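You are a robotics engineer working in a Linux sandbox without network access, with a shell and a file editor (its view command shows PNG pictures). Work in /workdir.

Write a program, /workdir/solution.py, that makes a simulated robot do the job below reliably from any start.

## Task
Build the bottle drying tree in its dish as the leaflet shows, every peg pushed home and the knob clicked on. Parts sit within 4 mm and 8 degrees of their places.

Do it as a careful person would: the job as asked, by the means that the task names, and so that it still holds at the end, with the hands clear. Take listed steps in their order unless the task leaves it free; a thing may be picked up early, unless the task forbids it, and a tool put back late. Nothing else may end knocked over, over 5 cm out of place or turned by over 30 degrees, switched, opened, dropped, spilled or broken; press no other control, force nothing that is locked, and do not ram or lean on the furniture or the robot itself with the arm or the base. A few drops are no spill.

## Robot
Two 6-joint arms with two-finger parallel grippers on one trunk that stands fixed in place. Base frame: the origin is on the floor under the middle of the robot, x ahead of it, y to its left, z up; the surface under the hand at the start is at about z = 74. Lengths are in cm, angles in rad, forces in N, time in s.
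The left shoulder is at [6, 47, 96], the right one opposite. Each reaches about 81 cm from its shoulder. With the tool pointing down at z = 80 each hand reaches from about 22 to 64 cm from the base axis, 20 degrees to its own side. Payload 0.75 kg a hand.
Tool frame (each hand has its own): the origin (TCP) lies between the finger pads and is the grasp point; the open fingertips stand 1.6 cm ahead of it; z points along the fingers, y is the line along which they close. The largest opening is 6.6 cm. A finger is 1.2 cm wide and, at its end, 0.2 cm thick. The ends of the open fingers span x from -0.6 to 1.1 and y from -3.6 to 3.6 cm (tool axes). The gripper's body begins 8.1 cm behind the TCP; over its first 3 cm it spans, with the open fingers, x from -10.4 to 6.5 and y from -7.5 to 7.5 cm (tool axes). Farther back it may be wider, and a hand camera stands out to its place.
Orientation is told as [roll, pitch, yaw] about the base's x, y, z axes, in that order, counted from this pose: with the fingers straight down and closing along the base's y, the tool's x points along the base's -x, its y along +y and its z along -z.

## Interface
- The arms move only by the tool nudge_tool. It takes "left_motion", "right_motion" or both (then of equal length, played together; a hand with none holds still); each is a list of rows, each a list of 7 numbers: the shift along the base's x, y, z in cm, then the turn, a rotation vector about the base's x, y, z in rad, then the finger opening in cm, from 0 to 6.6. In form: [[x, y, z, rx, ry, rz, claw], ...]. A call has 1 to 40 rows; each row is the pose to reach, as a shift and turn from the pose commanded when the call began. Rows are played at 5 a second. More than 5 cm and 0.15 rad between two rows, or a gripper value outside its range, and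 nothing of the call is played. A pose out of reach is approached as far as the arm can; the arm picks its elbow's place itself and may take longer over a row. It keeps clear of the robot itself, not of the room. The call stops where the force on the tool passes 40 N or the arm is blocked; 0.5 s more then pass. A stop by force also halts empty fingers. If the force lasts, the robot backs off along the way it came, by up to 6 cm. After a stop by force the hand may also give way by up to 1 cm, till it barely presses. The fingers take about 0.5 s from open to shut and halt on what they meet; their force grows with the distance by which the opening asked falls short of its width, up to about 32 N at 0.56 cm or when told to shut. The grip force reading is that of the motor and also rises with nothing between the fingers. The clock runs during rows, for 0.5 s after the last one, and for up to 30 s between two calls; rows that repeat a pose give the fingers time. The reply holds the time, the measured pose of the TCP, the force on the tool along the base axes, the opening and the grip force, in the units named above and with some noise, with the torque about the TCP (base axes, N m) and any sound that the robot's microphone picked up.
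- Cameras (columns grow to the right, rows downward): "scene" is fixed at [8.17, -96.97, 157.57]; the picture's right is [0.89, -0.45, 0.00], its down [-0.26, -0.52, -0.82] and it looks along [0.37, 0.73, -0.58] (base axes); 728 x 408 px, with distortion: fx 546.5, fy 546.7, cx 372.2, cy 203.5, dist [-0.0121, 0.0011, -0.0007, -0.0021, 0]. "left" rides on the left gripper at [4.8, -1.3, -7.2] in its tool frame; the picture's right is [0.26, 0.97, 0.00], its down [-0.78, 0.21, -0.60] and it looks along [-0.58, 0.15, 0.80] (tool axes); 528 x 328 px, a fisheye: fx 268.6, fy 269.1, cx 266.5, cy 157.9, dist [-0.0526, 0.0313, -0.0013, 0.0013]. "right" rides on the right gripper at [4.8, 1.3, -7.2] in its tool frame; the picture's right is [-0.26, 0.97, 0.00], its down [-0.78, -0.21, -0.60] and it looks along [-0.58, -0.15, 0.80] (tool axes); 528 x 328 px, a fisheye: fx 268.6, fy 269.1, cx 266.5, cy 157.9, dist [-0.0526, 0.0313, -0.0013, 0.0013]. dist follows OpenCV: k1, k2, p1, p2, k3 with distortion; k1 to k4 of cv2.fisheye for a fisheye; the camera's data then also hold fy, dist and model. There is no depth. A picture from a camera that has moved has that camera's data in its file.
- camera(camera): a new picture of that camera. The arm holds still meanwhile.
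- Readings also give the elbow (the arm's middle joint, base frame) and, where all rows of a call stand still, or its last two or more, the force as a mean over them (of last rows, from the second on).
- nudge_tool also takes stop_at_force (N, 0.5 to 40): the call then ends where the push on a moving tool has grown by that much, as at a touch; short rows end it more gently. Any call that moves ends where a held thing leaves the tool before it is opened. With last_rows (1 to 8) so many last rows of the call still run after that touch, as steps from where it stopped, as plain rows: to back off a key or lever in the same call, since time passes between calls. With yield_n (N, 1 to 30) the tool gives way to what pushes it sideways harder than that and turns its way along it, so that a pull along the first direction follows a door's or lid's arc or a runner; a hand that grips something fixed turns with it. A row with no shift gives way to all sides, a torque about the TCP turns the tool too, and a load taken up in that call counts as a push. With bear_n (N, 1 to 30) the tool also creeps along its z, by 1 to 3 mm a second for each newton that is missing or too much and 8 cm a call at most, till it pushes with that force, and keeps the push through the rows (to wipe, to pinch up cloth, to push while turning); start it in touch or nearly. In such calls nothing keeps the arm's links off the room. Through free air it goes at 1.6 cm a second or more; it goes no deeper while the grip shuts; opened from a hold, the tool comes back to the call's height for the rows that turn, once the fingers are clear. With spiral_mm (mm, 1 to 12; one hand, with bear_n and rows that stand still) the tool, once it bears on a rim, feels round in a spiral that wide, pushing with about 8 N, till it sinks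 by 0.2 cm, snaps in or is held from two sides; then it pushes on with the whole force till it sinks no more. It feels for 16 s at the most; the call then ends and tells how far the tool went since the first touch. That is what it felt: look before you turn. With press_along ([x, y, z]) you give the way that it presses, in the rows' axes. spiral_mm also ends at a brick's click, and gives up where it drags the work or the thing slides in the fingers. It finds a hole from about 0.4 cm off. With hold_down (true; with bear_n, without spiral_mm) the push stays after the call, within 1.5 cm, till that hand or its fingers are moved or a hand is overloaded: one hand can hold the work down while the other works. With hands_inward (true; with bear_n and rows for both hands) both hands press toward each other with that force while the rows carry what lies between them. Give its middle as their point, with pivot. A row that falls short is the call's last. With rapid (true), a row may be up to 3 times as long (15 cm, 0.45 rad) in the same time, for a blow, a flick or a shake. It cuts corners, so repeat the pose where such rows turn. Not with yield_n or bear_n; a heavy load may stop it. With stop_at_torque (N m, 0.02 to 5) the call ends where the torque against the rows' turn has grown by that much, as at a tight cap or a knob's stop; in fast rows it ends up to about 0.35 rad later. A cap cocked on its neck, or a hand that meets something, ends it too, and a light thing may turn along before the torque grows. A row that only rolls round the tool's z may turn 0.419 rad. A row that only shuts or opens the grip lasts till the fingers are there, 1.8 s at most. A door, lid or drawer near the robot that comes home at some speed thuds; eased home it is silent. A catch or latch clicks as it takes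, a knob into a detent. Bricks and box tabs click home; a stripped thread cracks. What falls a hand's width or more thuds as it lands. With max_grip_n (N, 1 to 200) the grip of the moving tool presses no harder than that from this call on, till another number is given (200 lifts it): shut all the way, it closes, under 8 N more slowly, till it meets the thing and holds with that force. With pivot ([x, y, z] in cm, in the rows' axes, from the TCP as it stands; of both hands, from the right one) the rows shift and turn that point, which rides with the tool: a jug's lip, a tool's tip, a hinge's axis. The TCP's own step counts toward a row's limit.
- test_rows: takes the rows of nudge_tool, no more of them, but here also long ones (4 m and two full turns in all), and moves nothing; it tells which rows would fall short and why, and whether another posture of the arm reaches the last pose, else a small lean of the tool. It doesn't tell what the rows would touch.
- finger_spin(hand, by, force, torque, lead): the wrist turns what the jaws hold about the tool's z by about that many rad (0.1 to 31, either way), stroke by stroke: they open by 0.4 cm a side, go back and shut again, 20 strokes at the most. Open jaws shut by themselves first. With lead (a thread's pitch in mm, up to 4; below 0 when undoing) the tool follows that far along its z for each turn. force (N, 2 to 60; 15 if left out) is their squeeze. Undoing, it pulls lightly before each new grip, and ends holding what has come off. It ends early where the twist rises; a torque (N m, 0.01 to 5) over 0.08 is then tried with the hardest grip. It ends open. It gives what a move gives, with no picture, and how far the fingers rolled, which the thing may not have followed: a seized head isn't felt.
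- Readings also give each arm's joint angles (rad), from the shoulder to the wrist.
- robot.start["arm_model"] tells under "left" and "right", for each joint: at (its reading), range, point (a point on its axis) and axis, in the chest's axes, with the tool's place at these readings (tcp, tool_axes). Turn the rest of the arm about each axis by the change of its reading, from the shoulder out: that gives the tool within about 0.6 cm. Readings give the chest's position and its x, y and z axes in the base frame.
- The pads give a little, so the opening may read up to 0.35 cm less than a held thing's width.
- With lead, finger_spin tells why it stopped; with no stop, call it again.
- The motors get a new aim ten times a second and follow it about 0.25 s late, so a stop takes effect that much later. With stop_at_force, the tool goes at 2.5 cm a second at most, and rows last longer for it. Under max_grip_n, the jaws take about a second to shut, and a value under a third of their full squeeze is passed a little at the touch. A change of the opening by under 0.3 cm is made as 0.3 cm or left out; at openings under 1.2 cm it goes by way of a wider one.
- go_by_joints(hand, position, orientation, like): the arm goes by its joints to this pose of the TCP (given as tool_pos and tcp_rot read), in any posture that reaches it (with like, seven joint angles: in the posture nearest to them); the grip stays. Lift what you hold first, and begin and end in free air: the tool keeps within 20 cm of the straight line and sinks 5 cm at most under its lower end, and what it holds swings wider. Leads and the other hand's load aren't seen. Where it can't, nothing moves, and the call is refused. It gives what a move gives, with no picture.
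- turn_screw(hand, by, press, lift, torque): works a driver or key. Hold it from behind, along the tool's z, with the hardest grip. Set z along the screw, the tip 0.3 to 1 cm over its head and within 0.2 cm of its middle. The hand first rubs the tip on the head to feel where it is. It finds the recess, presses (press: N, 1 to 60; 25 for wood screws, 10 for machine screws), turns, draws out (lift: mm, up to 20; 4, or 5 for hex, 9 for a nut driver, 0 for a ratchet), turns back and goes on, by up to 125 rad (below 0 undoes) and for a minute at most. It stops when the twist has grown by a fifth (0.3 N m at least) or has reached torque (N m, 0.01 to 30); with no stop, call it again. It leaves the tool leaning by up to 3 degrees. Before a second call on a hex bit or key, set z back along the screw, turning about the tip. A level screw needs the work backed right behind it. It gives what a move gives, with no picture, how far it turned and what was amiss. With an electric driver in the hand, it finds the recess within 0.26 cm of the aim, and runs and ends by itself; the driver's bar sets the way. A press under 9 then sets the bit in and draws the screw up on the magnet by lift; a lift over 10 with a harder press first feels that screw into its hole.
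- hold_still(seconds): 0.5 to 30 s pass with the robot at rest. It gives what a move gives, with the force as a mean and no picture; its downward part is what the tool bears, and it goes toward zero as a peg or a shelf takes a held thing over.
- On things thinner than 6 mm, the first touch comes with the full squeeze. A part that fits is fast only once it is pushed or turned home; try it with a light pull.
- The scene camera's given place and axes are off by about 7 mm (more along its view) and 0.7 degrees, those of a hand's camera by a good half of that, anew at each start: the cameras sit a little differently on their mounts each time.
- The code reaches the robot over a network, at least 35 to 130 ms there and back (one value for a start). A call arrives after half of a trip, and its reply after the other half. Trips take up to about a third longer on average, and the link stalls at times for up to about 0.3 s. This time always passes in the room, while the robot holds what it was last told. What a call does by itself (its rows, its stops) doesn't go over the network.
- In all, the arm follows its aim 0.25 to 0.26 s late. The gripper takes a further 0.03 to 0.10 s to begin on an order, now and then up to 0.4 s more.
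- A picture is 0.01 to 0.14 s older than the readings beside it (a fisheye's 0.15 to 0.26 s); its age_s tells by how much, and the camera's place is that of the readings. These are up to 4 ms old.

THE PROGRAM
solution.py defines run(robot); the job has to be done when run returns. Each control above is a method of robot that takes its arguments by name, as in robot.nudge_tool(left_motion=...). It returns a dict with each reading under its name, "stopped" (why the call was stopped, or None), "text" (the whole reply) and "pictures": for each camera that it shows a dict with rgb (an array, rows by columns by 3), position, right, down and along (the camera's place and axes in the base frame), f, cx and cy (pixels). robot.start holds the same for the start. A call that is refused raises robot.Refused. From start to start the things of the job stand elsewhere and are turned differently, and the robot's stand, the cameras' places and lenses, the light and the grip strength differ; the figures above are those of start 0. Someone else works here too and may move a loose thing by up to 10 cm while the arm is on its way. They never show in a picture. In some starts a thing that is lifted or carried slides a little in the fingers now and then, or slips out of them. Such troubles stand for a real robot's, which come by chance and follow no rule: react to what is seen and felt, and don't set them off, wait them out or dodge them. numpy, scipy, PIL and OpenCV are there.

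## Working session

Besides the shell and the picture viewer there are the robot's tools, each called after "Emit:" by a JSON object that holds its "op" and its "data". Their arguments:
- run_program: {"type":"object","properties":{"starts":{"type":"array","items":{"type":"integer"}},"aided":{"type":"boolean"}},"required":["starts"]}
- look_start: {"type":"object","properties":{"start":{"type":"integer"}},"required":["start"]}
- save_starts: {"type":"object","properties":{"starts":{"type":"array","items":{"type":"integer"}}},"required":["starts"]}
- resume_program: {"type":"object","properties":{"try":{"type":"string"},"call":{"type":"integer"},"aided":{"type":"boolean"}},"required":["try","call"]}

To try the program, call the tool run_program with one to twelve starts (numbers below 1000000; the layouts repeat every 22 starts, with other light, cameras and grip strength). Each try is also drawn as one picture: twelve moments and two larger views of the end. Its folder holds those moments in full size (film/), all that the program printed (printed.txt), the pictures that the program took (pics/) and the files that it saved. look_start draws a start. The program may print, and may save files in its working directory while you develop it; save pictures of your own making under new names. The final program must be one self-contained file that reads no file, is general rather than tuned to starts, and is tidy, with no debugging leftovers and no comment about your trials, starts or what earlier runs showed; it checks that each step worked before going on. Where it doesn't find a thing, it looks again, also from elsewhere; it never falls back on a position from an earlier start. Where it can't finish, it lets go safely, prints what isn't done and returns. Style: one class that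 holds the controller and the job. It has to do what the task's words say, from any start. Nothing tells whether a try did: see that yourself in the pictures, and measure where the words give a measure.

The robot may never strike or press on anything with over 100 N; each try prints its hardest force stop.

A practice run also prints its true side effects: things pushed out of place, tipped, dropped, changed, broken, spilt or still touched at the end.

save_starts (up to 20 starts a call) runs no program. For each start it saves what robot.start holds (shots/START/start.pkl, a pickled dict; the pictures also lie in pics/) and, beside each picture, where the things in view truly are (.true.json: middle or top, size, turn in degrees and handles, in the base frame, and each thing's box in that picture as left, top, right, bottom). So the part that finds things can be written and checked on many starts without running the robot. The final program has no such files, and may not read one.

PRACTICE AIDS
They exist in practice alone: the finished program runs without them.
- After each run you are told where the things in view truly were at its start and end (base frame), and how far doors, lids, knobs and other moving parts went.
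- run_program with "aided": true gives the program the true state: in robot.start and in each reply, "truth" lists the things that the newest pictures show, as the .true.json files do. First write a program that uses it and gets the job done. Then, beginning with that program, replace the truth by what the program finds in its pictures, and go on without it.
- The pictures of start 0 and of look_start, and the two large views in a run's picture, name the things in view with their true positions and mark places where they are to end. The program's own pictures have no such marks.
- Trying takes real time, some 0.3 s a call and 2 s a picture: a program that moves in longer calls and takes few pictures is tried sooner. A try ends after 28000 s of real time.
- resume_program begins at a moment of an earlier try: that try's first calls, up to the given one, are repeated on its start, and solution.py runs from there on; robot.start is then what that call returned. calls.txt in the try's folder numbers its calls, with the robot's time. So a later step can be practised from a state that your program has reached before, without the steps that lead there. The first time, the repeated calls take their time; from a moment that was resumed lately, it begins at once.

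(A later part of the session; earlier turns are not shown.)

```bash
cd /workdir && cat src/00_head* src/10_arms*
```

```text
"""Builds the bottle drying tree: three hubs with four pegs each, the cup and the knob.

Lengths are in cm, angles in rad and forces in N. Poses are 4 x 4 matrices in the base frame.
"""
from itertools import product
from types import SimpleNamespace as Record

import cv2
import numpy as np
from scipy.spatial.distance import cdist
from scipy.spatial.transform import Rotation

HANDS = ("left", "right")
UP = np.array([0.0, 0.0, 1.0])
FINGERS_DOWN = np.diag([-1.0, 1.0, -1.0])
QUARTER = np.pi / 2
STILL = np.eye(4)

# The arms.
JOINT_SIGN = {"left": -1.0, "right": 1.0}
UPPER_ARM = np.array([5.955, 0.0, 30.0])
FOREARM = 30.0
HAND_LENGTH = 19.97
JOINT_LOW = np.array([-3.0, -1.75, 0.5, -2.95, 0.16, -2.95])
JOINT_HIGH = np.array([3.0, 1.17, 3.0, 2.95, 2.12, 2.95])
DEAD_BAND = np.array([0.006, 0.012, 0.010, 0.002, 0.005, 0.006])
DITHER = DEAD_BAND * [1, 1, -1, 1, 1, 1]
TREMBLE = (1.3, 1.3, -1.2, -1.2, 1.0, 1.0, -0.8, -0.8, 0.0)
TRIM_GAIN = np.array([0.5, 0.5, 0.45, 0.3, 0.4, 0.3])
SAG = np.array([0.0, 4.2e-4, 2.8e-4, 1e-3, 0.0, 0.0])
STIFFNESS = np.array([7000, 26000, 22000, 3000, 7500, 2000])
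NO_PUSH = np.zeros(3)
OPEN = 6.6
PAD = np.array([0.3, 0.0, 0.8])

# The room that things take up, as balls (x, y, z, radius).
FINGER_BALLS = np.array([(0, 0.1, 1.3, 0.35), (0.75, 0.1, 1.3, 0.35), (-0.2, 0.3, 0.3, 0.45), (0.7, 0.3, 0.3, 0.45),
                         (-0.5, 0.7, -1, 0.7), (0.7, 0.7, -1, 0.7), (-0.8, 1.2, -2.4, 0.9), (0.8, 1.2, -2.4, 0.9),
                         (-0.8, 3, -4.3, 1.4), (0.8, 3, -4.3, 1.4), (-1, 1.4, -4.5, 1.3), (1, 1.4, -4.5, 1.3),
                         (0, 2.4, -6.8, 2.5)])
BODY_BALLS = np.array([(0, -4.5, -10.2, 3), (0, 4.5, -10.2, 3), (0, 0, -11.5, 4), (4.7, -1, -9, 2.3), (4.7, 1, -9, 2.3),
                       (-7.8, 0, -10.2, 3), (-4.5, 0, -12, 3.3), (0, 0, -16, 3.8)])
PLATFORM = np.array([18.2, 83.3])
LEAFLET_SLANT = 0.45

# The kit.
BOARD = 75.0
POST_HALF = 0.8
POST_HEIGHT = 1.62
DISH_SEAT = 2.6
HUB_SEAT = 5.38
CUP_SEAT = 3.5
SOCKET_SLANT = 0.715
SOCKET_MOUTH = np.array([3.21, 0.0, 3.42])
PEG_LENGTH = 8.2
PEG_COLLAR = 2.3
SOCKET_DEPTH = 1.9
HOLE_HALF = 0.85
STACK = ("dish", "hub", "hub", "hub", "cup", "knob")

# How each kind is handled: the height at which it is gripped, with which leans of the hand and which opening, the
# width that the grip then reads, and how far the hand backs off; the way that the part goes onto its seat, and
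# the pushes for that.
LEANS = (0.0, 0.17, 0.35, 0.5, 0.65, 0.8, 1.0)
FALLEN_LEANS = (0.65, 0.8, 1.0, 1.15, 1.3, 1.45)
LYING = 0.7
KIT = {
    "dish": Record(count=1),
    "peg": Record(count=12, height=4.1, leans=LEANS[:4], opening=3.2, width=1.05, retreat=7.0,
                  way=2.0, pushes=range(3, 25, 3)),
    "hub": Record(count=3, height=6.65, leans=LEANS, opening=2.9, width=1.49, retreat=4.5,
                  way=1.6, pushes=(0, 2, 4)),
    "cup": Record(count=1, height=4.1, leans=LEANS, opening=2.6, width=0.85, retreat=4.5,
                  way=1.6, pushes=(0, 2, 4)),
    "knob": Record(count=1, height=2.3, leans=LEANS, opening=4.4, width=2.87, retreat=5.0,
                   way=1.3, pushes=range(3, 34, 3)),
    "holder": Record(count=12),
}
ENTERED = 0.24
FIRM = 0.7
HOME = 0.3
KEY_PLAY = 0.05
RISE = (0.0, 0.6, 1.0)
PAIR_HEADINGS = np.radians(np.arange(60, 121, 10))
PEG_SPINS = np.linspace(-1.2, 1.2, 7)
PLAY = {"hub": [0.006, 0.006, 0.035, 0.05, 0.05, 0.02], "cup": [0.006, 0.006, 0.001, 0.05, 0.05, 0.02],
        "peg": [0.015, 0.015, 0.001, 0.04, 0.04, 0.1], "knob": [0.015, 0.015, 0.001, 0.04, 0.04, 0.1]}
# The tries at a seat: how far aside each one aims, and the push under which the part has to enter.
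FEELERS = (((0, 0), 6), ((0, 0), 6), ((0, 0), 9), ((0.22, 0), 9), ((-0.22, 0), 9), ((0, 0.22), 9), ((0, -0.22), 9),
           ((0, 0), 15))


def unit(v):
    v = np.asarray(v, float)
    return v / np.linalg.norm(v)


def sideways(vector, direction):
    return np.linalg.norm(np.cross(vector, direction))


def turn(vector):
    return cv2.Rodrigues(np.asarray(vector, float))[0]


def turn_of(matrix):
    return Rotation.from_matrix(matrix).as_rotvec()


def about_y(angle):
    c, s = np.cos(angle), np.sin(angle)
    return np.array([[c, 0.0, s], [0.0, 1.0, 0.0], [-s, 0.0, c]])


def about_z(angle):
    c, s = np.cos(angle), np.sin(angle)
    return np.array([[c, -s, 0.0], [s, c, 0.0], [0.0, 0.0, 1.0]])


def pose(rotation=np.eye(3), place=(0.0, 0.0, 0.0)):
    frame = np.eye(4)
    frame[:3, :3], frame[:3, 3] = rotation, place
    return frame


def inverse(frame):
    return pose(frame[:3, :3].T, -frame[:3, :3].T @ frame[:3, 3])


def carry(frame, points):
    return np.asarray(points, float) @ frame[:3, :3].T + frame[:3, 3]


def shifted(frame, shift):
    return pose(frame[:3, :3], frame[:3, 3] + shift)


def nudged(frame, twist):
    """The frame turned about its own origin by twist[:3] and shifted by twist[3:]."""
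    return pose(turn(twist[:3]) @ frame[:3, :3], frame[:3, 3] + twist[3:])


def twist_between(start, end):
    return np.r_[turn_of(end[:3, :3] @ start[:3, :3].T), end[:3, 3] - start[:3, 3]]


def heading(frame):
    return np.arctan2(frame[1, 0], frame[0, 0])


def tilt_of(frame):
    return np.arccos(np.clip(frame[2, 2], -1, 1))


def wrapped(angle, period=2 * np.pi):
    return (angle + period / 2) % period - period / 2


def hand_turn(yaw, lean=0.0):
    """Fingers down, then leant to point outwards along the heading yaw."""
    return about_z(yaw) @ about_y(-lean) @ FINGERS_DOWN


def raised(frame, height):
    """The frame shifted along its own z."""
    return shifted(frame, frame[:3, 2] * height)


def spun(frame, angle):
    """The frame turned about its own z."""
    return frame @ pose(about_z(angle))


def swing_about(frame, angle):
    """The motion that turns things about the plumb line through a frame's origin."""
    return pose(about_z(angle), frame[:3, 3] - about_z(angle) @ frame[:3, 3])


def hold_on(kind, lean):
    """The tool's pose in the frame of a part that it grips; a hub is gripped by the flats of its post."""
    yaw, ahead = (QUARTER / 2, 0.35 * lean) if kind == "hub" else (0.0, 0.0)
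    return pose(hand_turn(yaw, lean), about_z(yaw) @ [ahead, 0, KIT[kind].height] - hand_turn(yaw, lean) @ PAD)


def lever(arm):
    """The matrix that gives the twist at the end of a lever arm from that at its root."""
    return np.block([[np.eye(3), np.zeros((3, 3))], [np.cross(np.eye(3), arm).T, np.eye(3)]])


def both(rotation):
    """The matrix that turns both halves of a twist."""
    return np.kron(np.eye(2), rotation)


def fan(doubt, step):
    """Angles to either side that cover a doubt."""
    angles = np.arange(0, min(3 * doubt, 0.8) + 1e-6, step)
    return np.r_[-angles[:0:-1], angles]


def placed(frame, balls):
    return np.c_[carry(frame, balls[:, :3]), balls[:, 3]]


def gap_between(balls, others):
    return (cdist(balls[:, :3], others[:, :3]) - balls[:, 3:] - others[:, 3]).min(initial=np.inf)


def shadowed(points, balls):
    """Which points lie in or behind one of the balls, seen from the origin."""
    ranges = np.linalg.norm(points, axis=1)[:, None]
    ahead = points @ balls[:, :3].T / ranges
    return ((ahead > 0) & (ahead < ranges) & ((balls[:, :3] ** 2).sum(1) - ahead ** 2 < balls[:, 3] ** 2)).any(1)


def ring(count, radius, height, size):
    return [(radius * np.cos(a), radius * np.sin(a), height, size) for a in np.arange(count) * 2 * np.pi / count]


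def lathe(profile, rings, outlines, frame=np.eye(4), dome=None):
    """A solid of revolution; rings and outlines number the corners and sides that show as edges.

    A dome on its top is given by its radius, its rise, its middle's height and the latitude at which it begins.
    """
    if dome:
        radius, rise, height, first = dome
        profile = profile + [(radius * np.cos(a), height + rise * np.sin(a)) for a in np.linspace(first, QUARTER, 20)]
    profile = np.array(profile, float)
    low = profile[:, 1].min() - 0.1
    polygon = np.vstack([profile, profile[::-1] * [-1, 1]])
    cells = np.round((polygon + [0.2, -low]) * 50).astype(np.int32)
    section = np.zeros((cells[:, 1].max() + 5, cells[:, 0].max() + 5), np.uint8)
    cv2.fillPoly(section, [cells], 1)
    section = cv2.erode(section, np.ones((3, 3), np.uint8))[:, 10:] > 0
    return Record(round=True, profile=profile, rings=rings, outlines=outlines, frame=frame, dome=dome,
                  low=low, section=section)


def square_post(height, yaw):
    return Record(round=False, frame=pose(about_z(yaw), UP * height))


def contains(solid, points):
    x, y, z = np.moveaxis(carry(inverse(solid.frame), points), -1, 0)
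    if solid.round:
        rows, columns = solid.section.shape
        return solid.section[np.clip(((z - solid.low) * 50 + 0.5).astype(int), 0, rows - 1),
                             np.minimum((np.hypot(x, y) * 50 + 0.5).astype(int), columns - 1)]
    side = np.maximum(abs(x), abs(y))
    return ((side < POST_HALF - 0.02) & (z > -0.1) & (z < POST_HEIGHT - 0.02)
            & (side + z < POST_HALF + POST_HEIGHT - 0.18))


def edges(solid, eye, step):
    """Points on the creases of a solid and on its outline from the eye, with their tangents."""
    eye = carry(inverse(solid.frame), eye)
    points, tangents = [], []

    def line(a, b, tangent):
        count = max(1, int(np.linalg.norm(b - a) / step))
        points.append(a + (np.arange(count)[:, None] + 0.5) / count * (b - a))
        tangents.append(np.tile(tangent, (count, 1)))

    if solid.round:
        for r, z in solid.profile[list(solid.rings)]:
            a = np.linspace(0, 2 * np.pi, int(np.clip(2 * np.pi * r / step, 10, 140)), endpoint=False)
            points.append(np.c_[r * np.cos(a), r * np.sin(a), np.full(len(a), z)])
            tangents.append(np.c_[-np.sin(a), np.cos(a), np.zeros(len(a))])
        for k in solid.outlines:
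            (r0, z0), (r1, z1) = solid.profile[k:k + 2]
            out, up = unit([z1 - z0, r0 - r1])
            cosine = (out * r0 + up * (z0 - eye[2])) / (out * np.hypot(*eye[:2]) + 1e-9)
            if abs(cosine) < 0.97:
                for side in (-1, 1):
                    spin = about_z(np.arctan2(eye[1], eye[0]) + side * np.arccos(cosine))
                    line(spin @ [r0, 0, z0], spin @ [r1, 0, z1], spin @ [-up, 0, out])
        if solid.dome:
            radius, rise, height, first = solid.dome
            scale = np.array([radius, radius, rise])
            sight = (eye - height * UP) / scale
            a = np.linspace(0, 2 * np.pi, int(2 * np.pi * radius / step), endpoint=False)
            spokes = np.c_[np.cos(a), np.sin(a)] @ np.linalg.svd(sight[None])[2][1:]
            rim = sight / (sight @ sight) + spokes * np.sqrt(max(1 - 1 / (sight @ sight), 0))
            points.append((rim * scale + height * UP)[rim[:, 2] > np.sin(first)])
            tangents.append(np.cross(unit(sight), spokes)[rim[:, 2] > np.sin(first)] * scale / radius)
    else:
        h, top, neck = POST_HALF, POST_HALF - 0.15, POST_HEIGHT - 0.15
        for k in range(4):
            spin = about_z(k * QUARTER)
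            for a, b in (([h, -h, 0], [h, h, 0]), ([h, h, 0], [h, h, neck]),
                         ([h, -h, neck], [h, h, neck]),
                         ([top, -top, POST_HEIGHT], [top, top, POST_HEIGHT])):
                line(spin @ a, spin @ b, unit(spin @ b - spin @ a))
    if not points:
        return np.zeros((0, 3)), np.zeros((0, 3))
    return carry(solid.frame, np.vstack(points)), np.vstack(tangents) @ solid.frame[:3, :3].T


def hole_edges(_):
    """Points round the square hole in a cup's underside, with their tangents."""
    side = np.c_[np.full(12, HOLE_HALF), np.linspace(-0.7, 0.7, 12), np.zeros(12)]
    spins = [about_z(k * QUARTER) for k in range(4)]
    return np.vstack([side @ spin.T for spin in spins]), np.repeat([spin[:, 1] for spin in spins], 12, axis=0)


def socket_frame(k):
    """The mouth of a hub's socket in the hub's frame, z pointing out of it."""
    return pose(about_z(k * QUARTER)) @ pose(about_y(SOCKET_SLANT), SOCKET_MOUTH)


SHAPES = {
    "dish": [lathe([(0, 0), (8.6, 0), (9.48, 2.31), (8.96, 2.31), (8.05, 0.79), (3.0, 0.79), (2.03, DISH_SEAT),
                    (0, DISH_SEAT)], (2, 3, 4, 5, 6), (1, 5)), square_post(DISH_SEAT, 0.0)],
    "hub": [lathe([(0, 0), (1.7, 0), (1.7, HUB_SEAT - 0.03), (0, HUB_SEAT - 0.03)], (1, 2), (1,)),
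            square_post(HUB_SEAT, QUARTER / 2)]
           + [lathe([(0, -3), (0.92, -3), (0.92, 0), (0.61, 0), (0.61, -2), (0, -2)], (2, 3), (1,),
                    socket_frame(k)) for k in range(4)],
    "peg": [lathe([(0, 0), (0.56, 0), (0.56, PEG_COLLAR), (0.875, PEG_COLLAR), (0.875, 2.6), (0.6, 2.6)],
                  (1, 3, 4), (1, 5), dome=(0.6, 0.6, PEG_LENGTH - 0.6, 0))],
    "holder": [lathe([(0.7, 0), (1.07, 0), (1.07, 1.55), (0.7, 1.55), (0.7, 0)], (1, 2), (1,))],
    "cup": [lathe([(0, 0), (1.7, 0), (1.7, 1.9), (2.7, 2.0), (2.98, 3.78), (2.72, 3.78), (2.48, 2.22), (0.49, 2.22),
                   (0.49, 4.7), (0.4, 4.8), (0, 4.8)], (1, 4, 5, 6, 7, 9), (1, 3, 7))],
    "knob": [lathe([(0, 0), (0.99, 0), (0.99, 1.37)], (1,), (1,), dome=(1.5, 1.255, 2.31, -0.85))],
}

BALLS = {
    "dish": np.array(ring(32, 8.6, 1.4, 1.1) + [(0, 0, 1.2, 2.4), (0, 0, 3.3, 1.1)]),
    "hub": np.array(ring(4, 2.8, 2.95, 1.15) + [(0, 0, 1.5, 1.8), (0, 0, 3.8, 1.8), (0, 0, 6.1, 1.1)]),
    "peg": np.array([(0, 0, z, 0.65) for z in np.linspace(0.6, 7.6, 9)] + [(0, 0, 2.45, 0.85)]),
    "holder": np.array([(0, 0, 0.8, 1.25)]),
    "cup": np.array(ring(10, 2.2, 3.0, 0.9) + [(0, 0, 1.4, 1.8), (0, 0, 4.2, 0.65)]),
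    "knob": np.array([(0, 0, 0.9, 1.1), (0, 0, 2.2, 1.5)]),
}

# Seeing.
WOBBLE = 0.002
GAMMA = 2.2
GAZE = unit([-0.25, 0.0, 1.0])
SIGHT_STEPS = np.r_[0.08, 0.16, 0.26, np.arange(0.4, 4, 0.14), np.arange(4, 19, 0.3)]
BOUNDS = {"dish": (1.5, 9.5), "hub": (3.5, 4.2), "peg": (4.1, 4.3), "holder": (0.8, 1.4), "cup": (2.6, 3.4),
          "knob": (1.9, 2.2)}
FOOTPRINT = {"dish": 9.4, "hub": 3.2, "peg": 1.1, "holder": 1.1, "cup": 2.6, "knob": 1.4}
COLOUR = {"dish": "red", "hub": "red", "peg": "pale", "cup": "teal", "knob": "pale"}
CONVINCING = 0.72
# How a standing part and a fallen one stand out: rings (height, radius) within it, and the gap to a ring around it.
STANDING = {"dish": ([(1.0, 7.5), (1.0, 4.0)], 3.5), "hub": ([(1.0, 1.2), (3.0, 1.2), (5.0, 1.2)], 3.5),
            "cup": ([(3.6, 2.2), (2.5, 1.0)], 1.6), "knob": ([(2.3, 0.9)], 1.3),
            "peg": ([(3.0, 0.2), (4.5, 0.2), (6.0, 0.2), (7.5, 0.2)], 1.1)}
FALLEN = {"hub": ([(2.5, 1.2)], 3.8), "cup": ([(2.3, 1.2)], 2.8), "knob": ([(1.3, 0.8)], 1.8), "peg": ([(0.7, 0.2)], 1.1)}
# The tilts in which a part comes to rest, be it on its side or across the board's edge.
TILTS = {"hub": (1.15, 2.1), "cup": (0.37, 1.1, 1.4), "knob": (1.35,), "peg": (0.0, 1.62)}
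CIRCUIT = ((0.0, 0.2, 21), (0.8, 0.4, 16), (-0.6, 0.5, 14), (0.2, 0.0, 12))
DISH_GUESSES = ((46, 0), (38, 8), (38, -8), (54, 8), (54, -8))
BOARD_SPOTS = ((45, -30), (45, 30), (30, -14), (30, 14), (54, -16), (54, 16), (28, 0), (32, -34), (32, 34),
               (56, -36), (56, 36), (42, -14), (42, 14), (60, 0), (22, -20), (22, 20), (44, -44), (44, 44))
SHOW_PLACES = np.array(list(product((30, 37), (-8, 0, 8), (104, 110))), float)


def rests(kind):
    """The poses in which a part may have come to rest with its middle over the origin."""
    frames, (middle, radius) = [], BOUNDS[kind]
    for tilt in TILTS[kind]:
        rotation = about_y(tilt) @ about_z(QUARTER / 2 * (kind == "hub"))
        lowest = (BALLS[kind][:, :3] @ rotation[2] - BALLS[kind][:, 3]).min()
        frame = pose(rotation, [-middle * np.sin(tilt), 0, -lowest])
        yaws = np.linspace(0, 2 * np.pi, int(11 * radius * np.sin(tilt)) + 1, endpoint=False)
        frames += [pose(about_z(yaw)) @ frame for yaw in yaws]
    return frames


class Trouble(Exception):
    """A step that did not work."""


class TreeBuilder:
    """Controls both arms, keeps track of the parts, and does the job."""

    def __init__(self, robot):
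        self.robot = robot
        self.reading = robot.start
        self.clicked = False
        self.arms = {hand: self.new_arm(hand, 21 * k) for k, hand in enumerate(HANDS)}
        kinds = [kind for kind, entry in KIT.items() for _ in range(entry.count)]
        self.parts = [self.new_part(kind, 42 + 6 * k) for k, kind in enumerate(kinds)]
        self.dish = self.parts[0]
        self.built = []
        self.site = None
        spread = np.r_[0.012, 0.015, 0.02, 0.035, 0.035, 0.035, [WOBBLE] * 6, [0.006] * 3, [0.4] * 3, 0.3, 0.3, 0.5]
        self.doubt = np.diag(np.r_[spread, spread, np.zeros(6 * len(kinds))] ** 2)

    def new_arm(self, hand, slot):
        """errors: joint offsets, their passing wobble, the camera's turn and shift, the base's shift."""
        start = self.robot.start
        shoulder = np.add(start["chest position"], start["arm_model"][hand]["point"][1])
        tool = self.read_pose(hand)
        return Record(name=hand, slot=slot, shoulder=shoulder, sign=JOINT_SIGN[hand], aim=tool,
                      mount=inverse(tool) @ self.given_camera(start["pictures"][hand]), errors=np.zeros(21),
                      seen_at=None, pads_seen=[], knows_fingers=False, calibrated=False, trim=np.zeros(6),
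                      opening=OPEN, load=None, way_out=None)

    @staticmethod
    def new_part(kind, slot):
        """state: missing, glimpsed (from one place), loose, held or built. astray: it may have fallen over."""
        return Record(slot=slot, kind=kind, state="missing", frame=np.eye(4), seen_from=None, misses=0, sought=False,
                      astray=kind == "cup", rack=kind == "peg", keyed=kind == "hub", parent=None, seat=None,
                      proud=0.0, pressings=0)

    def other(self, arm):
        return self.arms["left" if arm.name == "right" else "right"]

    # ---------------------------------------------------------------- kinematics

    @staticmethod
    def chain(arm, q):
        """The tool's pose, and each joint's axis and a point on it."""
        waist = about_z(arm.sign * q[0])
        upper = waist @ about_y(q[1])
        fore = upper @ about_y(q[2])
        roll = fore @ about_z(arm.sign * q[3])
        hand = roll @ about_y(q[4])
        elbow = arm.shoulder + upper @ UPPER_ARM
        wrist = elbow + FOREARM * fore[:, 2]
        tool = pose(hand @ about_z(arm.sign * q[5]), wrist + HAND_LENGTH * hand[:, 2])
        axes = np.array([arm.sign * UP, waist[:, 1], waist[:, 1], arm.sign * fore[:, 2], roll[:, 1],
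                         arm.sign * hand[:, 2]])
        return tool, axes, np.array([arm.shoulder, arm.shoulder, elbow, wrist, wrist, wrist])

    def jacobian(self, arm, q, point=None):
        """Turn and shift of a point of the tool for each joint's motion."""
        tool, axes, pivots = self.chain(arm, q)
        point = tool[:3, 3] if point is None else point
        return np.vstack([axes.T, np.cross(axes, point - pivots).T])

    @staticmethod
    def solve(arm, tool):
        """Joint angles for a pose, elbow up; a pose beyond reach gives the stretched arm."""
        wrist = tool[:3, 3] - HAND_LENGTH * tool[:3, 2] - arm.shoulder
        upper, kink = np.linalg.norm(UPPER_ARM), np.arctan2(UPPER_ARM[0], UPPER_ARM[2])
        bend = np.arccos(np.clip((wrist @ wrist - upper ** 2 - FOREARM ** 2) / (2 * upper * FOREARM), -1, 1))
        waist = np.arctan2(wrist[1], wrist[0])
        lift = (np.arctan2(np.hypot(*wrist[:2]), wrist[2]) - kink
                - np.arctan2(FOREARM * np.sin(bend), upper + FOREARM * np.cos(bend)))
        rest = (about_z(waist) @ about_y(lift + bend + kink)).T @ tool[:3, :3]
        return np.array([arm.sign * waist, lift, bend + kink, arm.sign * np.arctan2(rest[1, 2], rest[0, 2]),
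                         np.arccos(np.clip(rest[2, 2], -1, 1)), arm.sign * np.arctan2(rest[2, 1], -rest[2, 0])])

    def joints_for(self, arm, tool):
        """The joint readings at which the tool truly has this pose."""
        return self.solve(arm, shifted(tool, -arm.errors[18:])) - arm.errors[:6] - arm.errors[6:12]

    def true_tool(self, arm, q):
        return shifted(self.chain(arm, q + arm.errors[:6] + arm.errors[6:12])[0], arm.errors[18:])

    def read_pose(self, hand):
        angles = Rotation.from_euler("xyz", self.reading[hand + "_tcp_rot"]).as_matrix()
        return pose(angles @ FINGERS_DOWN, self.reading[hand + "_tool_pos"])

    def joints(self, arm):
        return self.solve(arm, self.read_pose(arm.name))

    def tool(self, arm):
        return self.true_tool(arm, self.joints(arm))

    def width(self, arm):
        return self.reading[arm.name + "_width"]

    # ---------------------------------------------------------------- motion

    def note(self, reply):
        """Keeps the newest readings, and whether the knob was last heard to go on or to come off."""
        self.reading, heard = reply, str(reply.get("heard"))
        self.clicked = (self.clicked or "snap" in heard or "click" in heard) and "pop" not in heard

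    def play(self, paths, **options):
        """Plays joint aims, given for each hand's name, as rows. False if the call was cut short."""
        count = max(len(path) for path in paths.values())
        for first in range(0, count, 40):
            rows, aims = {}, {}
            for hand, path in paths.items():
                arm, rows[hand + "_motion"] = self.arms[hand], []
                for k in range(first, min(count, first + 40)):
                    aims[hand] = self.chain(arm, path[min(k, len(path) - 1)])[0]
                    twist = twist_between(arm.aim, aims[hand]).tolist()
                    rows[hand + "_motion"].append(twist[3:] + twist[:3] + [float(arm.opening)])
            self.note(self.robot.nudge_tool(**rows, **options))
            for hand in paths:
                self.arms[hand].aim = aims[hand]
            if self.reading["stopped"] or "out of reach" in self.reading["text"]:
                for hand in paths:
                    self.take_aim(self.arms[hand])
                return False
        return True

    def take_aim(self, arm):
        """Makes the commanded pose known by sending the arm to where it is."""
        q = self.joints(arm)
        arm.aim = self.chain(arm, self.aim_for(arm, q))[0]
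        angles = Rotation.from_matrix(arm.aim[:3, :3] @ FINGERS_DOWN).as_euler("xyz")
        try:
            self.note(self.robot.go_by_joints(hand=arm.name, position=arm.aim[:3, 3].tolist(),
                                              orientation=angles.tolist(), like=np.insert(q, 2, 0).tolist()))
        except self.robot.Refused:
            arm.aim = self.read_pose(arm.name)

    def aimed(self, arm):
        return self.solve(arm, arm.aim)

    def between(self, arm, start, end, pace):
        """Joint aims from start to end, the start left out, with rows of at most pace cm."""
        count = int(abs(end - start).max() / 0.15) + 1
        while True:
            path = [start + (end - start) * k / count for k in range(count + 1)]
            tools = [self.chain(arm, q)[0] for q in path]
            twists = np.array([twist_between(a, b) for a, b in zip(tools, tools[1:])])
            excess = max(np.linalg.norm(twists[:, :3], axis=1).max() * 28,
                         np.linalg.norm(twists[:, 3:], axis=1).max()) / pace
            if excess <= 1:
                return path[1:]
            count = max(count + 1, int(count * excess))

    def perform(self, paths):
        """Plays joint aims and checks that the arms got through with what they hold."""
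        complete = self.play(paths)
        for arm in self.arms.values():
            if arm.load and self.width(arm) < KIT[arm.load.part.kind].width / 2:
                self.lose(arm)
                raise Trouble("a part slipped out of the fingers")
        if not complete:
            raise Trouble("an arm was stopped on its way")

    def through(self, aims, pace=3.5):
        """Moves through joint aims, given for each hand's name."""
        paths = {}
        for hand, stations in aims.items():
            path = [self.aimed(self.arms[hand])]
            for q in stations:
                path += self.between(self.arms[hand], path[-1], q, pace)
            paths[hand] = path[1:] + path[-1:]
        self.perform(paths)

    def aim_for(self, arm, q, push=NO_PUSH):
        """The aim that holds the soft joints at q against their weight, with the tool pushing by a force."""
        tool, axes, pivots = self.chain(arm, q)
        weight = np.cross(axes, (tool[:3, 3] + pivots[3]) / 2 - pivots)[:, 2]
        return q + SAG * weight + arm.trim + np.cross(axes, tool[:3, 3] - pivots) @ push / STIFFNESS

    def leading(self, arm, tools):
        """Aims for closely spaced true poses; each joint's aim leads it by its friction."""
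        q, aims = self.joints(arm), []
        stations = [self.joints_for(arm, tool) for tool in tools]
        ways = np.clip((self.aimed(arm) - self.aim_for(arm, q)) / DEAD_BAND, -1, 1)
        for previous, q in zip([q] + stations, stations):
            ways = np.clip(ways + (q - previous) / 0.004, -1, 1)
            aims.append(self.aim_for(arm, q) + DEAD_BAND * ways)
        return aims

    def slide(self, goals, step=1.0):
        """Moves tools along straight lines; goals are pairs of an arm and a true pose."""
        aims = {}
        for arm, goal in goals:
            start = self.tool(arm)
            twist = twist_between(start, goal)
            count = int(max(np.linalg.norm(twist[3:]), 25 * np.linalg.norm(twist[:3])) / step) + 1
            aims[arm.name] = self.leading(arm, [nudged(start, twist * k / count) for k in range(1, count + 1)])
        self.through(aims)

    def shake(self, moves, sizes=TREMBLE):
        """Makes short moves (arm, true pose, push) with the aims trembling, which frees the joints of friction."""
        shares = np.minimum(np.arange(1, len(sizes) + 1) / (0.6 * len(sizes)), 1)
        paths = {}
        for arm, goal, push in moves:
            start, end = self.aimed(arm), self.aim_for(arm, self.joints_for(arm, goal), push)
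            paths[arm.name] = [start + (end - start) * share + DITHER * size for share, size in zip(shares, sizes)]
        self.perform(paths)

    def inch(self, goals):
        """Makes a short step in free air, and trims the aims so that the next step like it is more exact."""
        self.shake([(arm, goal, NO_PUSH) for arm, goal in goals])
        for arm, goal in goals:
            arm.trim = np.clip(arm.trim + TRIM_GAIN * (self.joints_for(arm, goal) - self.joints(arm)), -0.03, 0.03)

    def relax(self, arms):
        """Ends a push without pulling."""
        self.shake([(arm, self.tool(arm), NO_PUSH) for arm in arms], np.zeros(6))

    def grip(self, arms, opening):
        for arm in arms:
            arm.opening = opening
        self.play({arm.name: [self.aimed(arm)] * 2 for arm in arms})
```

```bash
cd /workdir && cat src/15_room* && head -c 18000 src/20_eyes*
```

```text
    # ---------------------------------------------------------------- room

    def those(self, kind=None, *states):
        return [part for part in self.parts if kind in (None, part.kind) and part.state in states]

    def unfound(self):
        return [part for part in self.those(None, "missing", "glimpsed") if part.kind != "holder"]

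    def lying(self, kind):
        return [part for part in self.those(kind, "loose") if tilt_of(part.frame) > LYING]

    def in_hand(self, arm):
        """The held part's pose in the tool's frame."""
        return self.true_mount(arm) @ arm.load.frame

    def place_of(self, part):
        for arm in self.arms.values():
            if arm.load and arm.load.part is part:
                return self.tool(arm) @ self.in_hand(arm)
        return part.frame

    def obstacles(self, skip=(), motion=STILL):
        """The balls of all standing parts, after a motion of the tree."""
        balls = [np.zeros((0, 4))]
        for part in self.those(None, "glimpsed", "loose", "built"):
            frame = motion @ part.frame if part.state == "built" or part is self.dish else part.frame
            if part not in skip:
                balls += [placed(frame, BALLS[kind]) for kind in [part.kind] + ["holder"] * part.rack]
        return np.vstack(balls)

    def arm_balls(self, arm, q, opening, laden=False):
        tool, _, pivots = self.chain(arm, q + arm.errors[:6])
        finger = FINGER_BALLS + [0, opening / 2, 0, 0]
        balls = [finger, finger * [1, -1, 1, 1], BODY_BALLS]
        if laden and arm.load:
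            balls.append(placed(self.in_hand(arm), BALLS[arm.load.part.kind]))
        forearm = np.c_[np.linspace(pivots[3], pivots[2], 6), np.full(6, 3.8)]
        return np.vstack([placed(tool, np.vstack(balls)), forearm]) + [*arm.errors[18:], 0]

    def headroom(self, balls, floor=BOARD):
        """The least distance of balls from the floor, the leaflet and the robot's platform."""
        x, _, z, radius = balls.T
        leaflet = (self.leaflet_foot() - x) * np.cos(LEAFLET_SLANT) + (z - BOARD) * np.sin(LEAFLET_SLANT)
        beyond = balls[:, [0, 2]] - PLATFORM
        platform = np.linalg.norm(np.maximum(beyond, 0), axis=1) + np.minimum(beyond.max(1), 0)
        return (np.min([z - floor, leaflet, platform], 0) - radius).min()

    @staticmethod
    def strain(q):
        """Grows as the joints near their limits or the arm its full stretch."""
        margin = np.minimum(q - JOINT_LOW, JOINT_HIGH - q)
        return np.inf if margin.min() < 0 else (np.maximum(1 - margin / 0.45, 0) ** 2).sum() * 2

    def effort(self, arm, tools, opening, obstacles, least=0.25, floor=BOARD):
        """How awkward and how cramped the worst of these poses is; infinite if one cannot be taken."""
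        joints = [self.joints_for(arm, tool) for tool in tools]
        strain = max(map(self.strain, joints))
        if strain == np.inf:
            return np.inf
        balls = np.vstack([self.arm_balls(arm, q, opening) for q in joints])
        gap = min(gap_between(balls, obstacles), self.headroom(balls, floor))
        if balls[:, 0].min() < PLATFORM[0] + 8:
            as_read = Record(**{**vars(arm), "errors": np.zeros(21)})
            gap = min([gap] + [self.headroom(self.arm_balls(as_read, q, opening), 0) for q in joints])
        return np.inf if gap < least else strain + 2 * max(1 - (gap - least) / 1.5, 0) ** 2

    def safe_floor(self):
        """Hands keep above the tallest part while there is one whose place is not known."""
        return BOARD + (PEG_LENGTH if self.unfound() else 0)

    def parking(self, arm):
        return pose(hand_turn(0.3 * arm.sign), (28, -35 * arm.sign, 100))

    def route(self, arm, goal):
        """Joint angles that lead clear of everything to a pose, or None."""
        other = self.other(arm)
        theirs = self.arm_balls(other, self.joints(other), self.width(other), True) + [0, 0, 0, 1]
        obstacles, floor = np.vstack([self.obstacles(), theirs]), self.safe_floor()
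        opening = max(arm.opening, self.width(arm))

        def gaps(q):
            balls = self.arm_balls(arm, q, opening, True)
            return np.array([gap_between(balls, obstacles), self.headroom(balls), (balls[:, 2] - balls[:, 3]).min() - floor])

        def moved(q, twist):
            return np.clip(self.joints_for(arm, nudged(self.true_tool(arm, q), twist)), JOINT_LOW, JOINT_HIGH)

        def lifted(q, height):
            inward = unit((arm.shoulder - self.true_tool(arm, q)[:3, 3]) * [1, 1, 0])
            return moved(q, np.r_[0, 0, 0, height * (UP + 0.3 * inward)])

        start, end = self.joints(arm), self.joints_for(arm, goal)
        ends = [(self.true_tool(arm, q)[:3, 3], gaps(q) - 0.3) for q in (start, end)]

        def free(q, margin):
            """Each gap has to reach the margin, but may narrow towards an end that is cramped itself."""
            place, widening = self.true_tool(arm, q)[:3, 3], margin / np.array([12, 12, 3])
            needs = [least + widening * np.linalg.norm(place - point) for point, least in ends]
            return all(gaps(q) > np.minimum(np.minimum(*needs), margin))

        def passable(stations, margin):
            return all(free(q, margin) for a, b in zip(stations, stations[1:]) for q in self.between(arm, a, b, 1.5))

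        detours = [[]] + [[lifted((start + end) / 2, height)] for height in (5, 10)]
        detours += [[lifted(start, a), lifted(end, b)]
                    for a, b in ((4, 4), (10, 4), (4, 10), (10, 10), (16, 5), (5, 16), (18, 18))]
        for detour in detours:
            if passable([start, *detour, end], 1.8):
                return [*detour, end]
        chance, paths = np.random.default_rng(0), ([[start]], [[end]])
        for k in range(600):
            own, theirs, margin = paths[k % 2], paths[1 - k % 2], max(1.8 - k / 300, 0.6)
            path = own[chance.integers(len(own))]
            path = path + [moved(path[-1], chance.normal([0, 0, 0, -1, 0, 3], [0.12] * 3 + [3] * 3))]
            if passable(path[-2:], margin):
                own.append(path)
                rest = theirs[chance.integers(len(theirs))]
                if passable([path[-1], rest[-1]], margin):
                    return (path + rest[::-1])[::1 - 2 * (k % 2)][1:]
        return None

    def travel(self, arm, goal):
        """Moves to a pose through free air; the other arm, if it is idle, makes room there and on the way."""
        other = self.other(arm)
        room = gap_between(self.arm_balls(arm, self.joints_for(arm, goal), OPEN, True),
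                           self.arm_balls(other, self.joints(other), OPEN, True))
        if other.way_out is not None:
            stations = self.route(arm, goal) if room > 0 else None
        else:
            stations = self.route(arm, goal) if room > 9 else None
        if stations is None and other.way_out is None:
            aside = self.route(other, self.parking(other))
            if aside:
                self.through({other.name: [self.aim_for(other, q) for q in aside]})
                stations = self.route(arm, goal)
        if stations is None:
            raise Trouble("there is no free way for the arm")
        arm.trim *= np.exp(-abs(stations[-1] - self.joints(arm)).max())
        ways = np.clip((stations[-1] - [self.joints(arm), *stations][-2]) / 0.02, -1, 1)
        aims = [self.aim_for(arm, q) for q in stations]
        self.through({arm.name: aims[:-1] + [aims[-1] + DEAD_BAND * ways] * 2})

    def bearing(self, arm, point):
        return np.arctan2(*(point - arm.shoulder)[1::-1])

    def vantage(self, arm, target, swing, lean, distance, avoid):
        """A pose near the wanted one from which the hand's camera sees a place, or None."""
        obstacles, floor, best = np.vstack([self.obstacles(), *avoid]), self.safe_floor(), (np.inf, None)
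        changes = sorted((abs(a) + 1.5 * abs(b) + 1.2 * c, a, b, c) for a in (0, 0.3, -0.3, 0.7, -0.7, 1.3, -1.3)
                         for b in (0, 0.2, -0.2, 0.45, -0.45) for c in (0, 0.3, 0.7, 1.2))
        for cost, a, b, c in changes:
            if cost >= best[0]:
                break
            rotation = hand_turn(self.bearing(arm, target) + swing + a, min(lean + b, 1.15))
            tool = pose(rotation, target - rotation @ GAZE * distance * (1 + c))
            cost += 0.5 * self.effort(arm, [tool], OPEN, obstacles, 2.0, floor)
            if cost < best[0]:
                best = (cost, tool)
        return best[1]

    # ---------------------------------------------------------------- pictures

    @staticmethod
    def given_camera(picture):
        u, _, v = np.linalg.svd(np.column_stack([picture["right"], picture["down"], picture["along"]]))
        return pose(u @ v, picture["position"])

    @staticmethod
    def true_mount(arm):
        return nudged(arm.mount, arm.errors[12:18])

    def camera(self, view):
        return self.true_tool(view.arm, view.q) @ self.true_mount(view.arm)

    @staticmethod
    def pixels(view, points):
        """Where points in the camera's frame show in the fisheye picture."""
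        lens, k = view.lens, view.lens["dist"]
        radius = np.hypot(points[..., 0], points[..., 1]) + 1e-9
        angle = np.arctan2(radius, points[..., 2])
        square = np.minimum(angle, 1.4) ** 2
        scale = angle * (1 + square * (k[0] + square * (k[1] + square * (k[2] + square * k[3])))) / radius
        return points[..., :2] * scale[..., None] * [lens["f"], lens["fy"]] + [lens["cx"], lens["cy"]]

    @staticmethod
    def sample(image, places):
        places = np.asarray(places, np.float32)
        return cv2.remap(image, places, None, cv2.INTER_LINEAR, borderMode=cv2.BORDER_CONSTANT)

    def look(self, arm):
        picture = self.robot.camera(camera=arm.name)["pictures"][arm.name]
        return self.new_view(arm, picture, self.width(arm))

    def new_view(self, arm, picture, width):
        """A picture with its edge and colour maps."""
        q = self.solve(arm, self.given_camera(picture) @ inverse(arm.mount))
        if arm.seen_at is not None:
            keep = np.exp(-0.05 - abs(q - arm.seen_at) / 0.15)
            slots = np.arange(arm.slot + 6, arm.slot + 12)
            arm.errors[6:12] *= keep
            self.doubt[slots] *= keep[:, None]
            self.doubt[:, slots] *= keep
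            self.doubt[slots, slots] += (1 - keep ** 2) * WOBBLE ** 2
        arm.seen_at = q
        image = cv2.GaussianBlur(picture["rgb"].astype(np.float32), (0, 0), 0.6)
        logs = np.log(image + 12)
        gx, gy = (cv2.Sobel(logs, -1, *order, scale=1 / 8) for order in ((1, 0), (0, 1)))
        xx, xy, yy = (gx * gx).sum(2), (gx * gy).sum(2), (gy * gy).sum(2)
        slant = cv2.GaussianBlur(np.dstack([xx - yy, 2 * xy]) / (xx + yy + 0.006)[..., None], (0, 0), 0.8)
        red, green, blue = np.moveaxis(logs, 2, 0)
        colour = {"red": np.clip((red - 2 * green + blue - 0.15) / 0.25, 0, 1),
                  "teal": np.clip((green - red - 0.05) / 0.2, 0, 1), "pale": blue,
                  "cream": np.clip((green - red + 0.3) / 0.1, 0, 1) * np.clip((image[..., 1] - 55) / 35, 0, 1)}
        light = cv2.GaussianBlur((picture["rgb"].astype(np.float32) / 255) ** GAMMA, (0, 0), 0.6)
        view = Record(arm=arm, q=q, lens=picture, width=width, image=image, light=light, slant=slant, colour=colour)
        view.clear = self.clear_of_fingers(view)
        return view

    @staticmethod
    def finger_lines(width):
        """Points on the three straight sides of each finger's outline, and their tangents."""
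        points, tangents = [], []
        for side in (-1, 1):
            y = width / 2
            for a, b, count in (([-1.98, y + 0.485, -3.38], [-0.2, y, 1.62], 20),
                                ([-0.2, y, 1.62], [0.78, y, 1.62], 10),
                                ([0.78, y + 0.19, 1.62], [1.375, y + 1.505, -1.38], 20)):
                a, b = np.multiply(a, [1, side, 1]), np.multiply(b, [1, side, 1])
                points.append(a + np.linspace(0.1, 0.9, count)[:, None] * (b - a))
                tangents.append(np.tile(side * unit(b - a), (count, 1)))
        return np.vstack(points), np.vstack(tangents)

    def clear_of_fingers(self, view, sides=(-1, 1)):
        clear = np.zeros(view.image.shape[:2], np.uint8)
        clear[3:-3, 3:-3] = 1
        tip = [(-0.2, 0, 1.62), (0.78, 0, 1.62), (0.78, 0.19, 1.62)]
        root = [(-1.98, 0.48, -3.4), (1.8, 0.48, -3.4), (1.65, 2.1, -2.7)]
        heel = [(-3.2, 0.8, -7), (2.2, 0.6, -7), (1.7, 3.6, -3), (-1.7, 4.2, -3.2), (2.2, 4.6, -5), (-2, 4.6, -7)]
        share = np.linspace(0, 1, 5)[:, None, None, None]
        for side in sides:
            for corners in (tip + root, root + heel):
                corners = (np.array(corners) + [0, view.width / 2, 0]) * [1, side, 1]
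                points = (corners[:, None] * share + corners[None] * (1 - share)).reshape(-1, 3)
                outline = self.pixels(view, carry(inverse(self.true_mount(view.arm)), points))
                cv2.fillConvexPoly(clear, cv2.convexHull(np.round(outline).astype(np.int32)), 0)
        return cv2.erode(clear, np.ones((7, 7), np.uint8)).astype(np.float32)

    def normals(self, view, points, tangents):
        places = self.pixels(view, points)
        along = self.pixels(view, points + 0.02 * tangents) - places
        length = np.linalg.norm(along, axis=1) + 1e-9
        return places, np.c_[-along[:, 1], along[:, 0]] / length[:, None], length / 0.02

    def nearest_edges(self, view, places, normals, reach):
        """For each place, the offset along its normal of the likeliest edge, and that edge's strength."""
        offsets = np.arange(-reach - 1, reach + 1.01, 0.5)
        lines = places[:, None] + normals[:, None] * offsets[:, None]
        along = np.c_[-normals[:, 1], normals[:, 0]][:, None]
        profile = sum(self.sample(view.light, lines + k * along) for k in (-1, 0, 1)) / 3
        profile *= 255 / GAMMA * (profile.mean(1, keepdims=True) + 0.002) ** (1 / GAMMA - 1)
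        slope = np.linalg.norm(profile[:, 2:] - profile[:, :-2], axis=2)
        middle, offsets = slope[:, 1:-1], offsets[2:-2]
        merit = np.sqrt(middle) * (middle >= slope[:, 2:]) * (middle > slope[:, :-2]) * np.exp(-(offsets / reach) ** 2)
        best, rows = merit.argmax(1), np.arange(len(places))
        a, b, c = (slope[rows, best + k] for k in range(3))
        return offsets[best] + 0.25 * (a - c) / np.minimum(a - 2 * b + c, -1e-6), b * (merit.max(1) > 0)

    def align(self, view, outline, frame, spread, reaches, guess=np.zeros(6)):
        """Fits a model's edges to the picture.

        outline(frame) gives the visible edge points and tangents in the model's own frame, frame is the
        model's expected pose in the camera's frame and spread the covariance of that. Returns the twist
        that fits, its information, and the share of points that lie on an edge.
        """
        twist, prior = np.array(guess, float), np.linalg.inv(spread)
        for reach in reaches:
            trial = nudged(frame, twist)
            points, tangents = outline(trial)
            if len(points) < 12:
                return None
            places, normals, _ = self.normals(view, carry(trial, points), tangents @ trial[:3, :3].T)
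            offsets, strength = self.nearest_edges(view, places, normals, reach)
            targets = places + normals * offsets[:, None]
            for _ in range(3):
                trial = nudged(frame, twist)
                seen = carry(trial, points)
                places = self.pixels(view, seen)
                misses = ((targets - places) * normals).sum(1)
                slope = np.stack([((self.pixels(view, seen + 1e-3 * e) - places) * normals).sum(1) * 1e3
                                  for e in np.eye(3)], 1)
                slope = np.c_[np.cross(seen - trial[:3, 3], slope), slope]
                weights = np.clip((strength - 3) / 12, 0, 1) / (1 + (3 * misses / reach) ** 2) / (0.4 * reach) ** 2
                information = slope.T @ (slope * weights[:, None])
                evidence = slope.T @ (weights * misses) + information @ twist
                twist = np.linalg.solve(information + prior, evidence)
        return Record(twist=twist, information=information, evidence=evidence, points=points, count=len(points),
                      share=np.mean((abs(misses) < 1.0) & (strength > 5)), surprise=twist @ prior @ twist)

    def absorb(self, slope, fit, noise):
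        """Kalman update of the arms' errors and the parts' poses from one fit."""
        linked = self.doubt @ slope.T
        gain = linked @ np.linalg.inv(np.eye(6) + fit.information @ (slope @ linked + noise))
        change = gain @ fit.evidence
        self.doubt -= gain @ fit.information @ linked.T
        self.doubt = (self.doubt + self.doubt.T) / 2
        for arm in self.arms.values():
            arm.errors += change[arm.slot:arm.slot + 21]
        for part in self.parts:
            part.frame = nudged(part.frame, change[part.slot:part.slot + 6])

    def find_fingers(self, view):
        """Learns from the outline of the open fingers how the camera sits on the hand; two views have to agree."""
        arm = view.arm
        points, tangents = self.finger_lines(view.width)
        frame = inverse(self.true_mount(arm))
        seen = carry(frame, points)
        _, normals, _ = self.normals(view, seen, tangents @ frame[:3, :3].T)
        axis = np.arange(-1.3, 1.31, 0.08)
        shifts = np.stack(np.meshgrid(axis, axis, axis[::2]), -1).reshape(-1, 3)
        places = self.pixels(view, seen + shifts[:, None])
        grey = np.log(view.image.sum(2) + 30)
        contrast = np.clip(self.sample(grey, places - 2.5 * normals) - self.sample(grey, places + 2.5 * normals),
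                           -1.2, 1.2).sum(1)
        slope = np.zeros((6, len(self.doubt)))
        slope[:, arm.slot + 12:arm.slot + 18] = -both(frame[:3, :3]) @ lever(-self.true_mount(arm)[:3, 3])
        noise = np.diag(np.repeat([0.002, 0.03], 3) ** 2)
        fit = self.align(view, lambda _: (points, tangents), frame, slope @ self.doubt @ slope.T + noise,
                         (5, 4, 3, 2, 2), np.r_[0, 0, 0, shifts[contrast.argmax()]])
        if fit.share < 0.88:
            return False
        arm.pads_seen.append(carry(nudged(frame, fit.twist), PAD))
        if not any(np.linalg.norm(pad - arm.pads_seen[-1]) < 0.12 for pad in arm.pads_seen[:-1]):
            return False
        self.absorb(slope, fit, noise)
        view.clear = self.clear_of_fingers(view)
        return True

    # ---------------------------------------------------------------- parts

    def forget(self, part, shift=3.0, yaw=1.0):
        """Drops all that ties a part's pose to earlier pictures; it rests on the board or beside it."""
        lean, height = {"peg": (0.02, 0.03), "dish": (0.003, 0.03)}.get(part.kind, (0.003, 0.6))
        if tilt_of(part.frame) > 0.1:
            lean, height = 0.12, 0.6
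        own = slice(part.slot, part.slot + 6)
        self.doubt[own] = 0
        self.doubt[:, own] = 0
        self.doubt[own, own] = np.diag(np.square([lean, lean, 0.001, 0, 0, height]))
        self.loosen(part, shift, yaw)

    def loosen(self, part, shift, yaw):
        """Allows for a loose part having been moved; what is built on the dish goes along with it."""
        own = part.slot + np.arange(2, 5)
        self.doubt[own, own] += np.square([yaw if part.keyed else 0.2 * yaw * (tilt_of(part.frame) > 0.1), shift, shift])
        if part is self.dish:
            for member in self.built:
                self.attach(member, member.parent, raised(member.seat, member.proud), PLAY[member.kind])

    def attach(self, part, parent, seat, play):
        """Ties a part's pose to that of another, but for some play about and along its own axes."""
        part.frame = parent.frame @ seat
        link, axes = lever(part.frame[:3, 3] - parent.frame[:3, 3]), both(part.frame[:3, :3])
        own, theirs = slice(part.slot, part.slot + 6), slice(parent.slot, parent.slot + 6)
        self.doubt[own] = link @ self.doubt[theirs]
        self.doubt[:, own] = self.doubt[:, theirs] @ link.T
        self.doubt[own, own] += axes @ np.diag(np.square(play)) @ axes.T

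    @staticmethod
    def solids(part):
        return SHAPES[part.kind][:None if part.keyed else 1] + SHAPES["holder"] * part.rack

    def outliner(self, view, part, solids=None):
        """The function that gives the visible edges of a part's solids for a pose in the camera's frame."""
        to_camera, other = inverse(self.camera(view)), self.other(view.arm)
        blockers = [(blocker, to_camera @ self.place_of(blocker))
                    for blocker in self.those(None, "loose", "held", "built") if blocker is not part]
        balls = placed(to_camera, self.arm_balls(other, self.joints(other), self.width(other)))

        def outline(frame):
            eye = inverse(frame)[:3, 3]
            step = np.clip(np.linalg.norm(eye - UP * BOUNDS[part.kind][0]) / 100, 0.1, 0.3)
            points, tangents = map(np.vstack, zip(*(edges(solid, eye, step) for solid in solids or self.solids(part))))
            seen = carry(frame, points)
            ranges = np.linalg.norm(seen, axis=1)[:, None]
            rays = seen / ranges
            places, _, stretch = self.normals(view, seen, tangents @ frame[:3, :3].T)
            shown = (self.sample(view.clear, places[None])[0] > 0.99) & (stretch * ranges[:, 0] > 60)
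            shown &= ~shadowed(seen, balls)
            for blocker, place in [(part, frame)] + blockers:
                height, radius = BOUNDS[blocker.kind]
                middle = carry(place, UP * height)
                near = np.flatnonzero(shown & (np.linalg.norm(np.cross(rays, middle), axis=1) < radius))
                if len(near):
                    lengths = np.minimum(ranges[near], np.linalg.norm(middle) + radius) - SIGHT_STEPS
                    sight = carry(inverse(place), rays[near, None] * lengths[..., None])
                    for solid in self.solids(blocker):
                        shown[near] &= ~contains(solid, sight).any(1)
            return points[shown], tangents[shown]

        return outline

    def sweep(self, view, outline, frame, spread, turns, scope=np.inf):
        """The twist, out of these turns with shifts across the picture, that fits best, and its merit."""
        distance = np.linalg.norm(frame[:3, 3])
        across = np.linalg.svd(frame[None, :3, 3])[2][1:]
        flat = across @ spread[3:, 3:] @ across.T + np.eye(2) * (distance / 270) ** 2
        limit = min(3.2 * np.sqrt(np.linalg.eigvalsh(flat)[1]), distance / 5, scope)
        axis = np.arange(0, limit, max(distance / 200, limit / 22))
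        grid = np.stack(np.meshgrid(*[np.r_[-axis[:0:-1], axis]] * 2), -1).reshape(-1, 2)
        surprise = (grid @ np.linalg.inv(flat) * grid).sum(1)
        shifts, surprise = grid[surprise < 12] @ across, surprise[surprise < 12]
        slant, best = view.slant * view.clear[..., None], (np.zeros(6), -np.inf)
        for twist in turns:
            trial = nudged(frame, twist)
            points, tangents = outline(trial)
            if len(points) < 12:
                continue
            seen = carry(trial, points)
            places, normals, _ = self.normals(view, seen, tangents @ trial[:3, :3].T)
            middle = seen.mean(0)
            moved = places + (self.pixels(view, middle + shifts) - self.pixels(view, middle))[:, None]
            wanted = np.c_[normals[:, 0] ** 2 - normals[:, 1] ** 2, 2 * normals[:, 0] * normals[:, 1]]
            merit = (self.sample(slant, moved) * wanted).sum(2).mean(1) - 0.004 * surprise
            if merit.max() > best[1]:
                best = (twist + np.r_[0, 0, 0, shifts[merit.argmax()]], merit.max())
        return best

    def sway(self, arm, q, point):
        """The matrix that tells how a point fixed to an arm's camera turns and shifts with the arm's errors."""
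        tool = self.true_tool(arm, q)
        joints, eye = self.jacobian(arm, q + arm.errors[:6], point), (tool @ self.true_mount(arm))[:3, 3]
        slope = np.zeros((6, len(self.doubt)))
        slope[:, arm.slot:arm.slot + 21] = np.hstack([joints, joints, lever(point - eye) @ both(tool[:3, :3]),
                                                      np.eye(6)[:, 3:]])
        return slope

    def creamy(self, view, frame, points):
        """Whether a part's colour is cream between those of its edges that are above its foot."""
        core = points[points[:, 2] > 1.6] * [0.5, 0.5, 0.9]
        return len(core) > 0 and self.sample(view.colour["cream"], self.pixels(view, carry(frame, core))[None]).mean() > 0.6

    def fit_part(self, view, part, scope=np.inf):
        """Fits a part that stands, or that the other hand holds, near where it is expected.

        None if too little of it would show.
        """
        camera, place, other = self.camera(view), self.place_of(part), self.other(view.arm)
        frame, outline = inverse(camera) @ place, self.outliner(view, part)
        if len(outline(frame)[0]) < 30:
            return None
        noise = np.diag(np.repeat([0.004, 0.001 * np.linalg.norm(frame[:3, 3])], 3) ** 2)
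        noise[3:, 3:] += (0.02 / BOUNDS[part.kind][1] + 0.015 * (part.kind == "peg")) ** 2 * np.outer(frame[:3, 3], frame[:3, 3])
        slope = -self.sway(view.arm, view.q, place[:3, 3])
        if part.state == "held":
            slope += self.sway(other, self.joints(other), place[:3, 3])
            noise += np.diag(np.repeat([0.03, 0.05], 3) ** 2)
        else:
            slope[:, part.slot:part.slot + 6] = np.eye(6)
        slope = both(camera[:3, :3].T) @ slope
        if part.kind != "hub" and (part is not self.dish or self.built):
            slope[:3] -= np.outer(frame[:3, 2], frame[:3, 2] @ slope[:3])
        spread = slope @ self.doubt @ slope.T + noise
        spins = fan(np.sqrt(frame[:3, 2] @ spread[:3, :3] @ frame[:3, 2]) * (part.kind == "hub"), 0.11)
        guess, _ = self.sweep(view, outline, frame, spread, np.outer(spins, np.r_[frame[:3, 2], 0, 0, 0]), scope)
        fit = self.align(view, outline, frame, spread, (5, 3.5, 2.5, 2, 2), guess)
        if fit:
            fit.slope, fit.noise = slope, noise
            fit.share *= COLOUR[part.kind] != "pale" or self.creamy(view, nudged(frame, fit.twist), fit.points)
            fit.share -= 0.1 * (len(spins) > 5 and part.state == "built")
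        return fit

    
```

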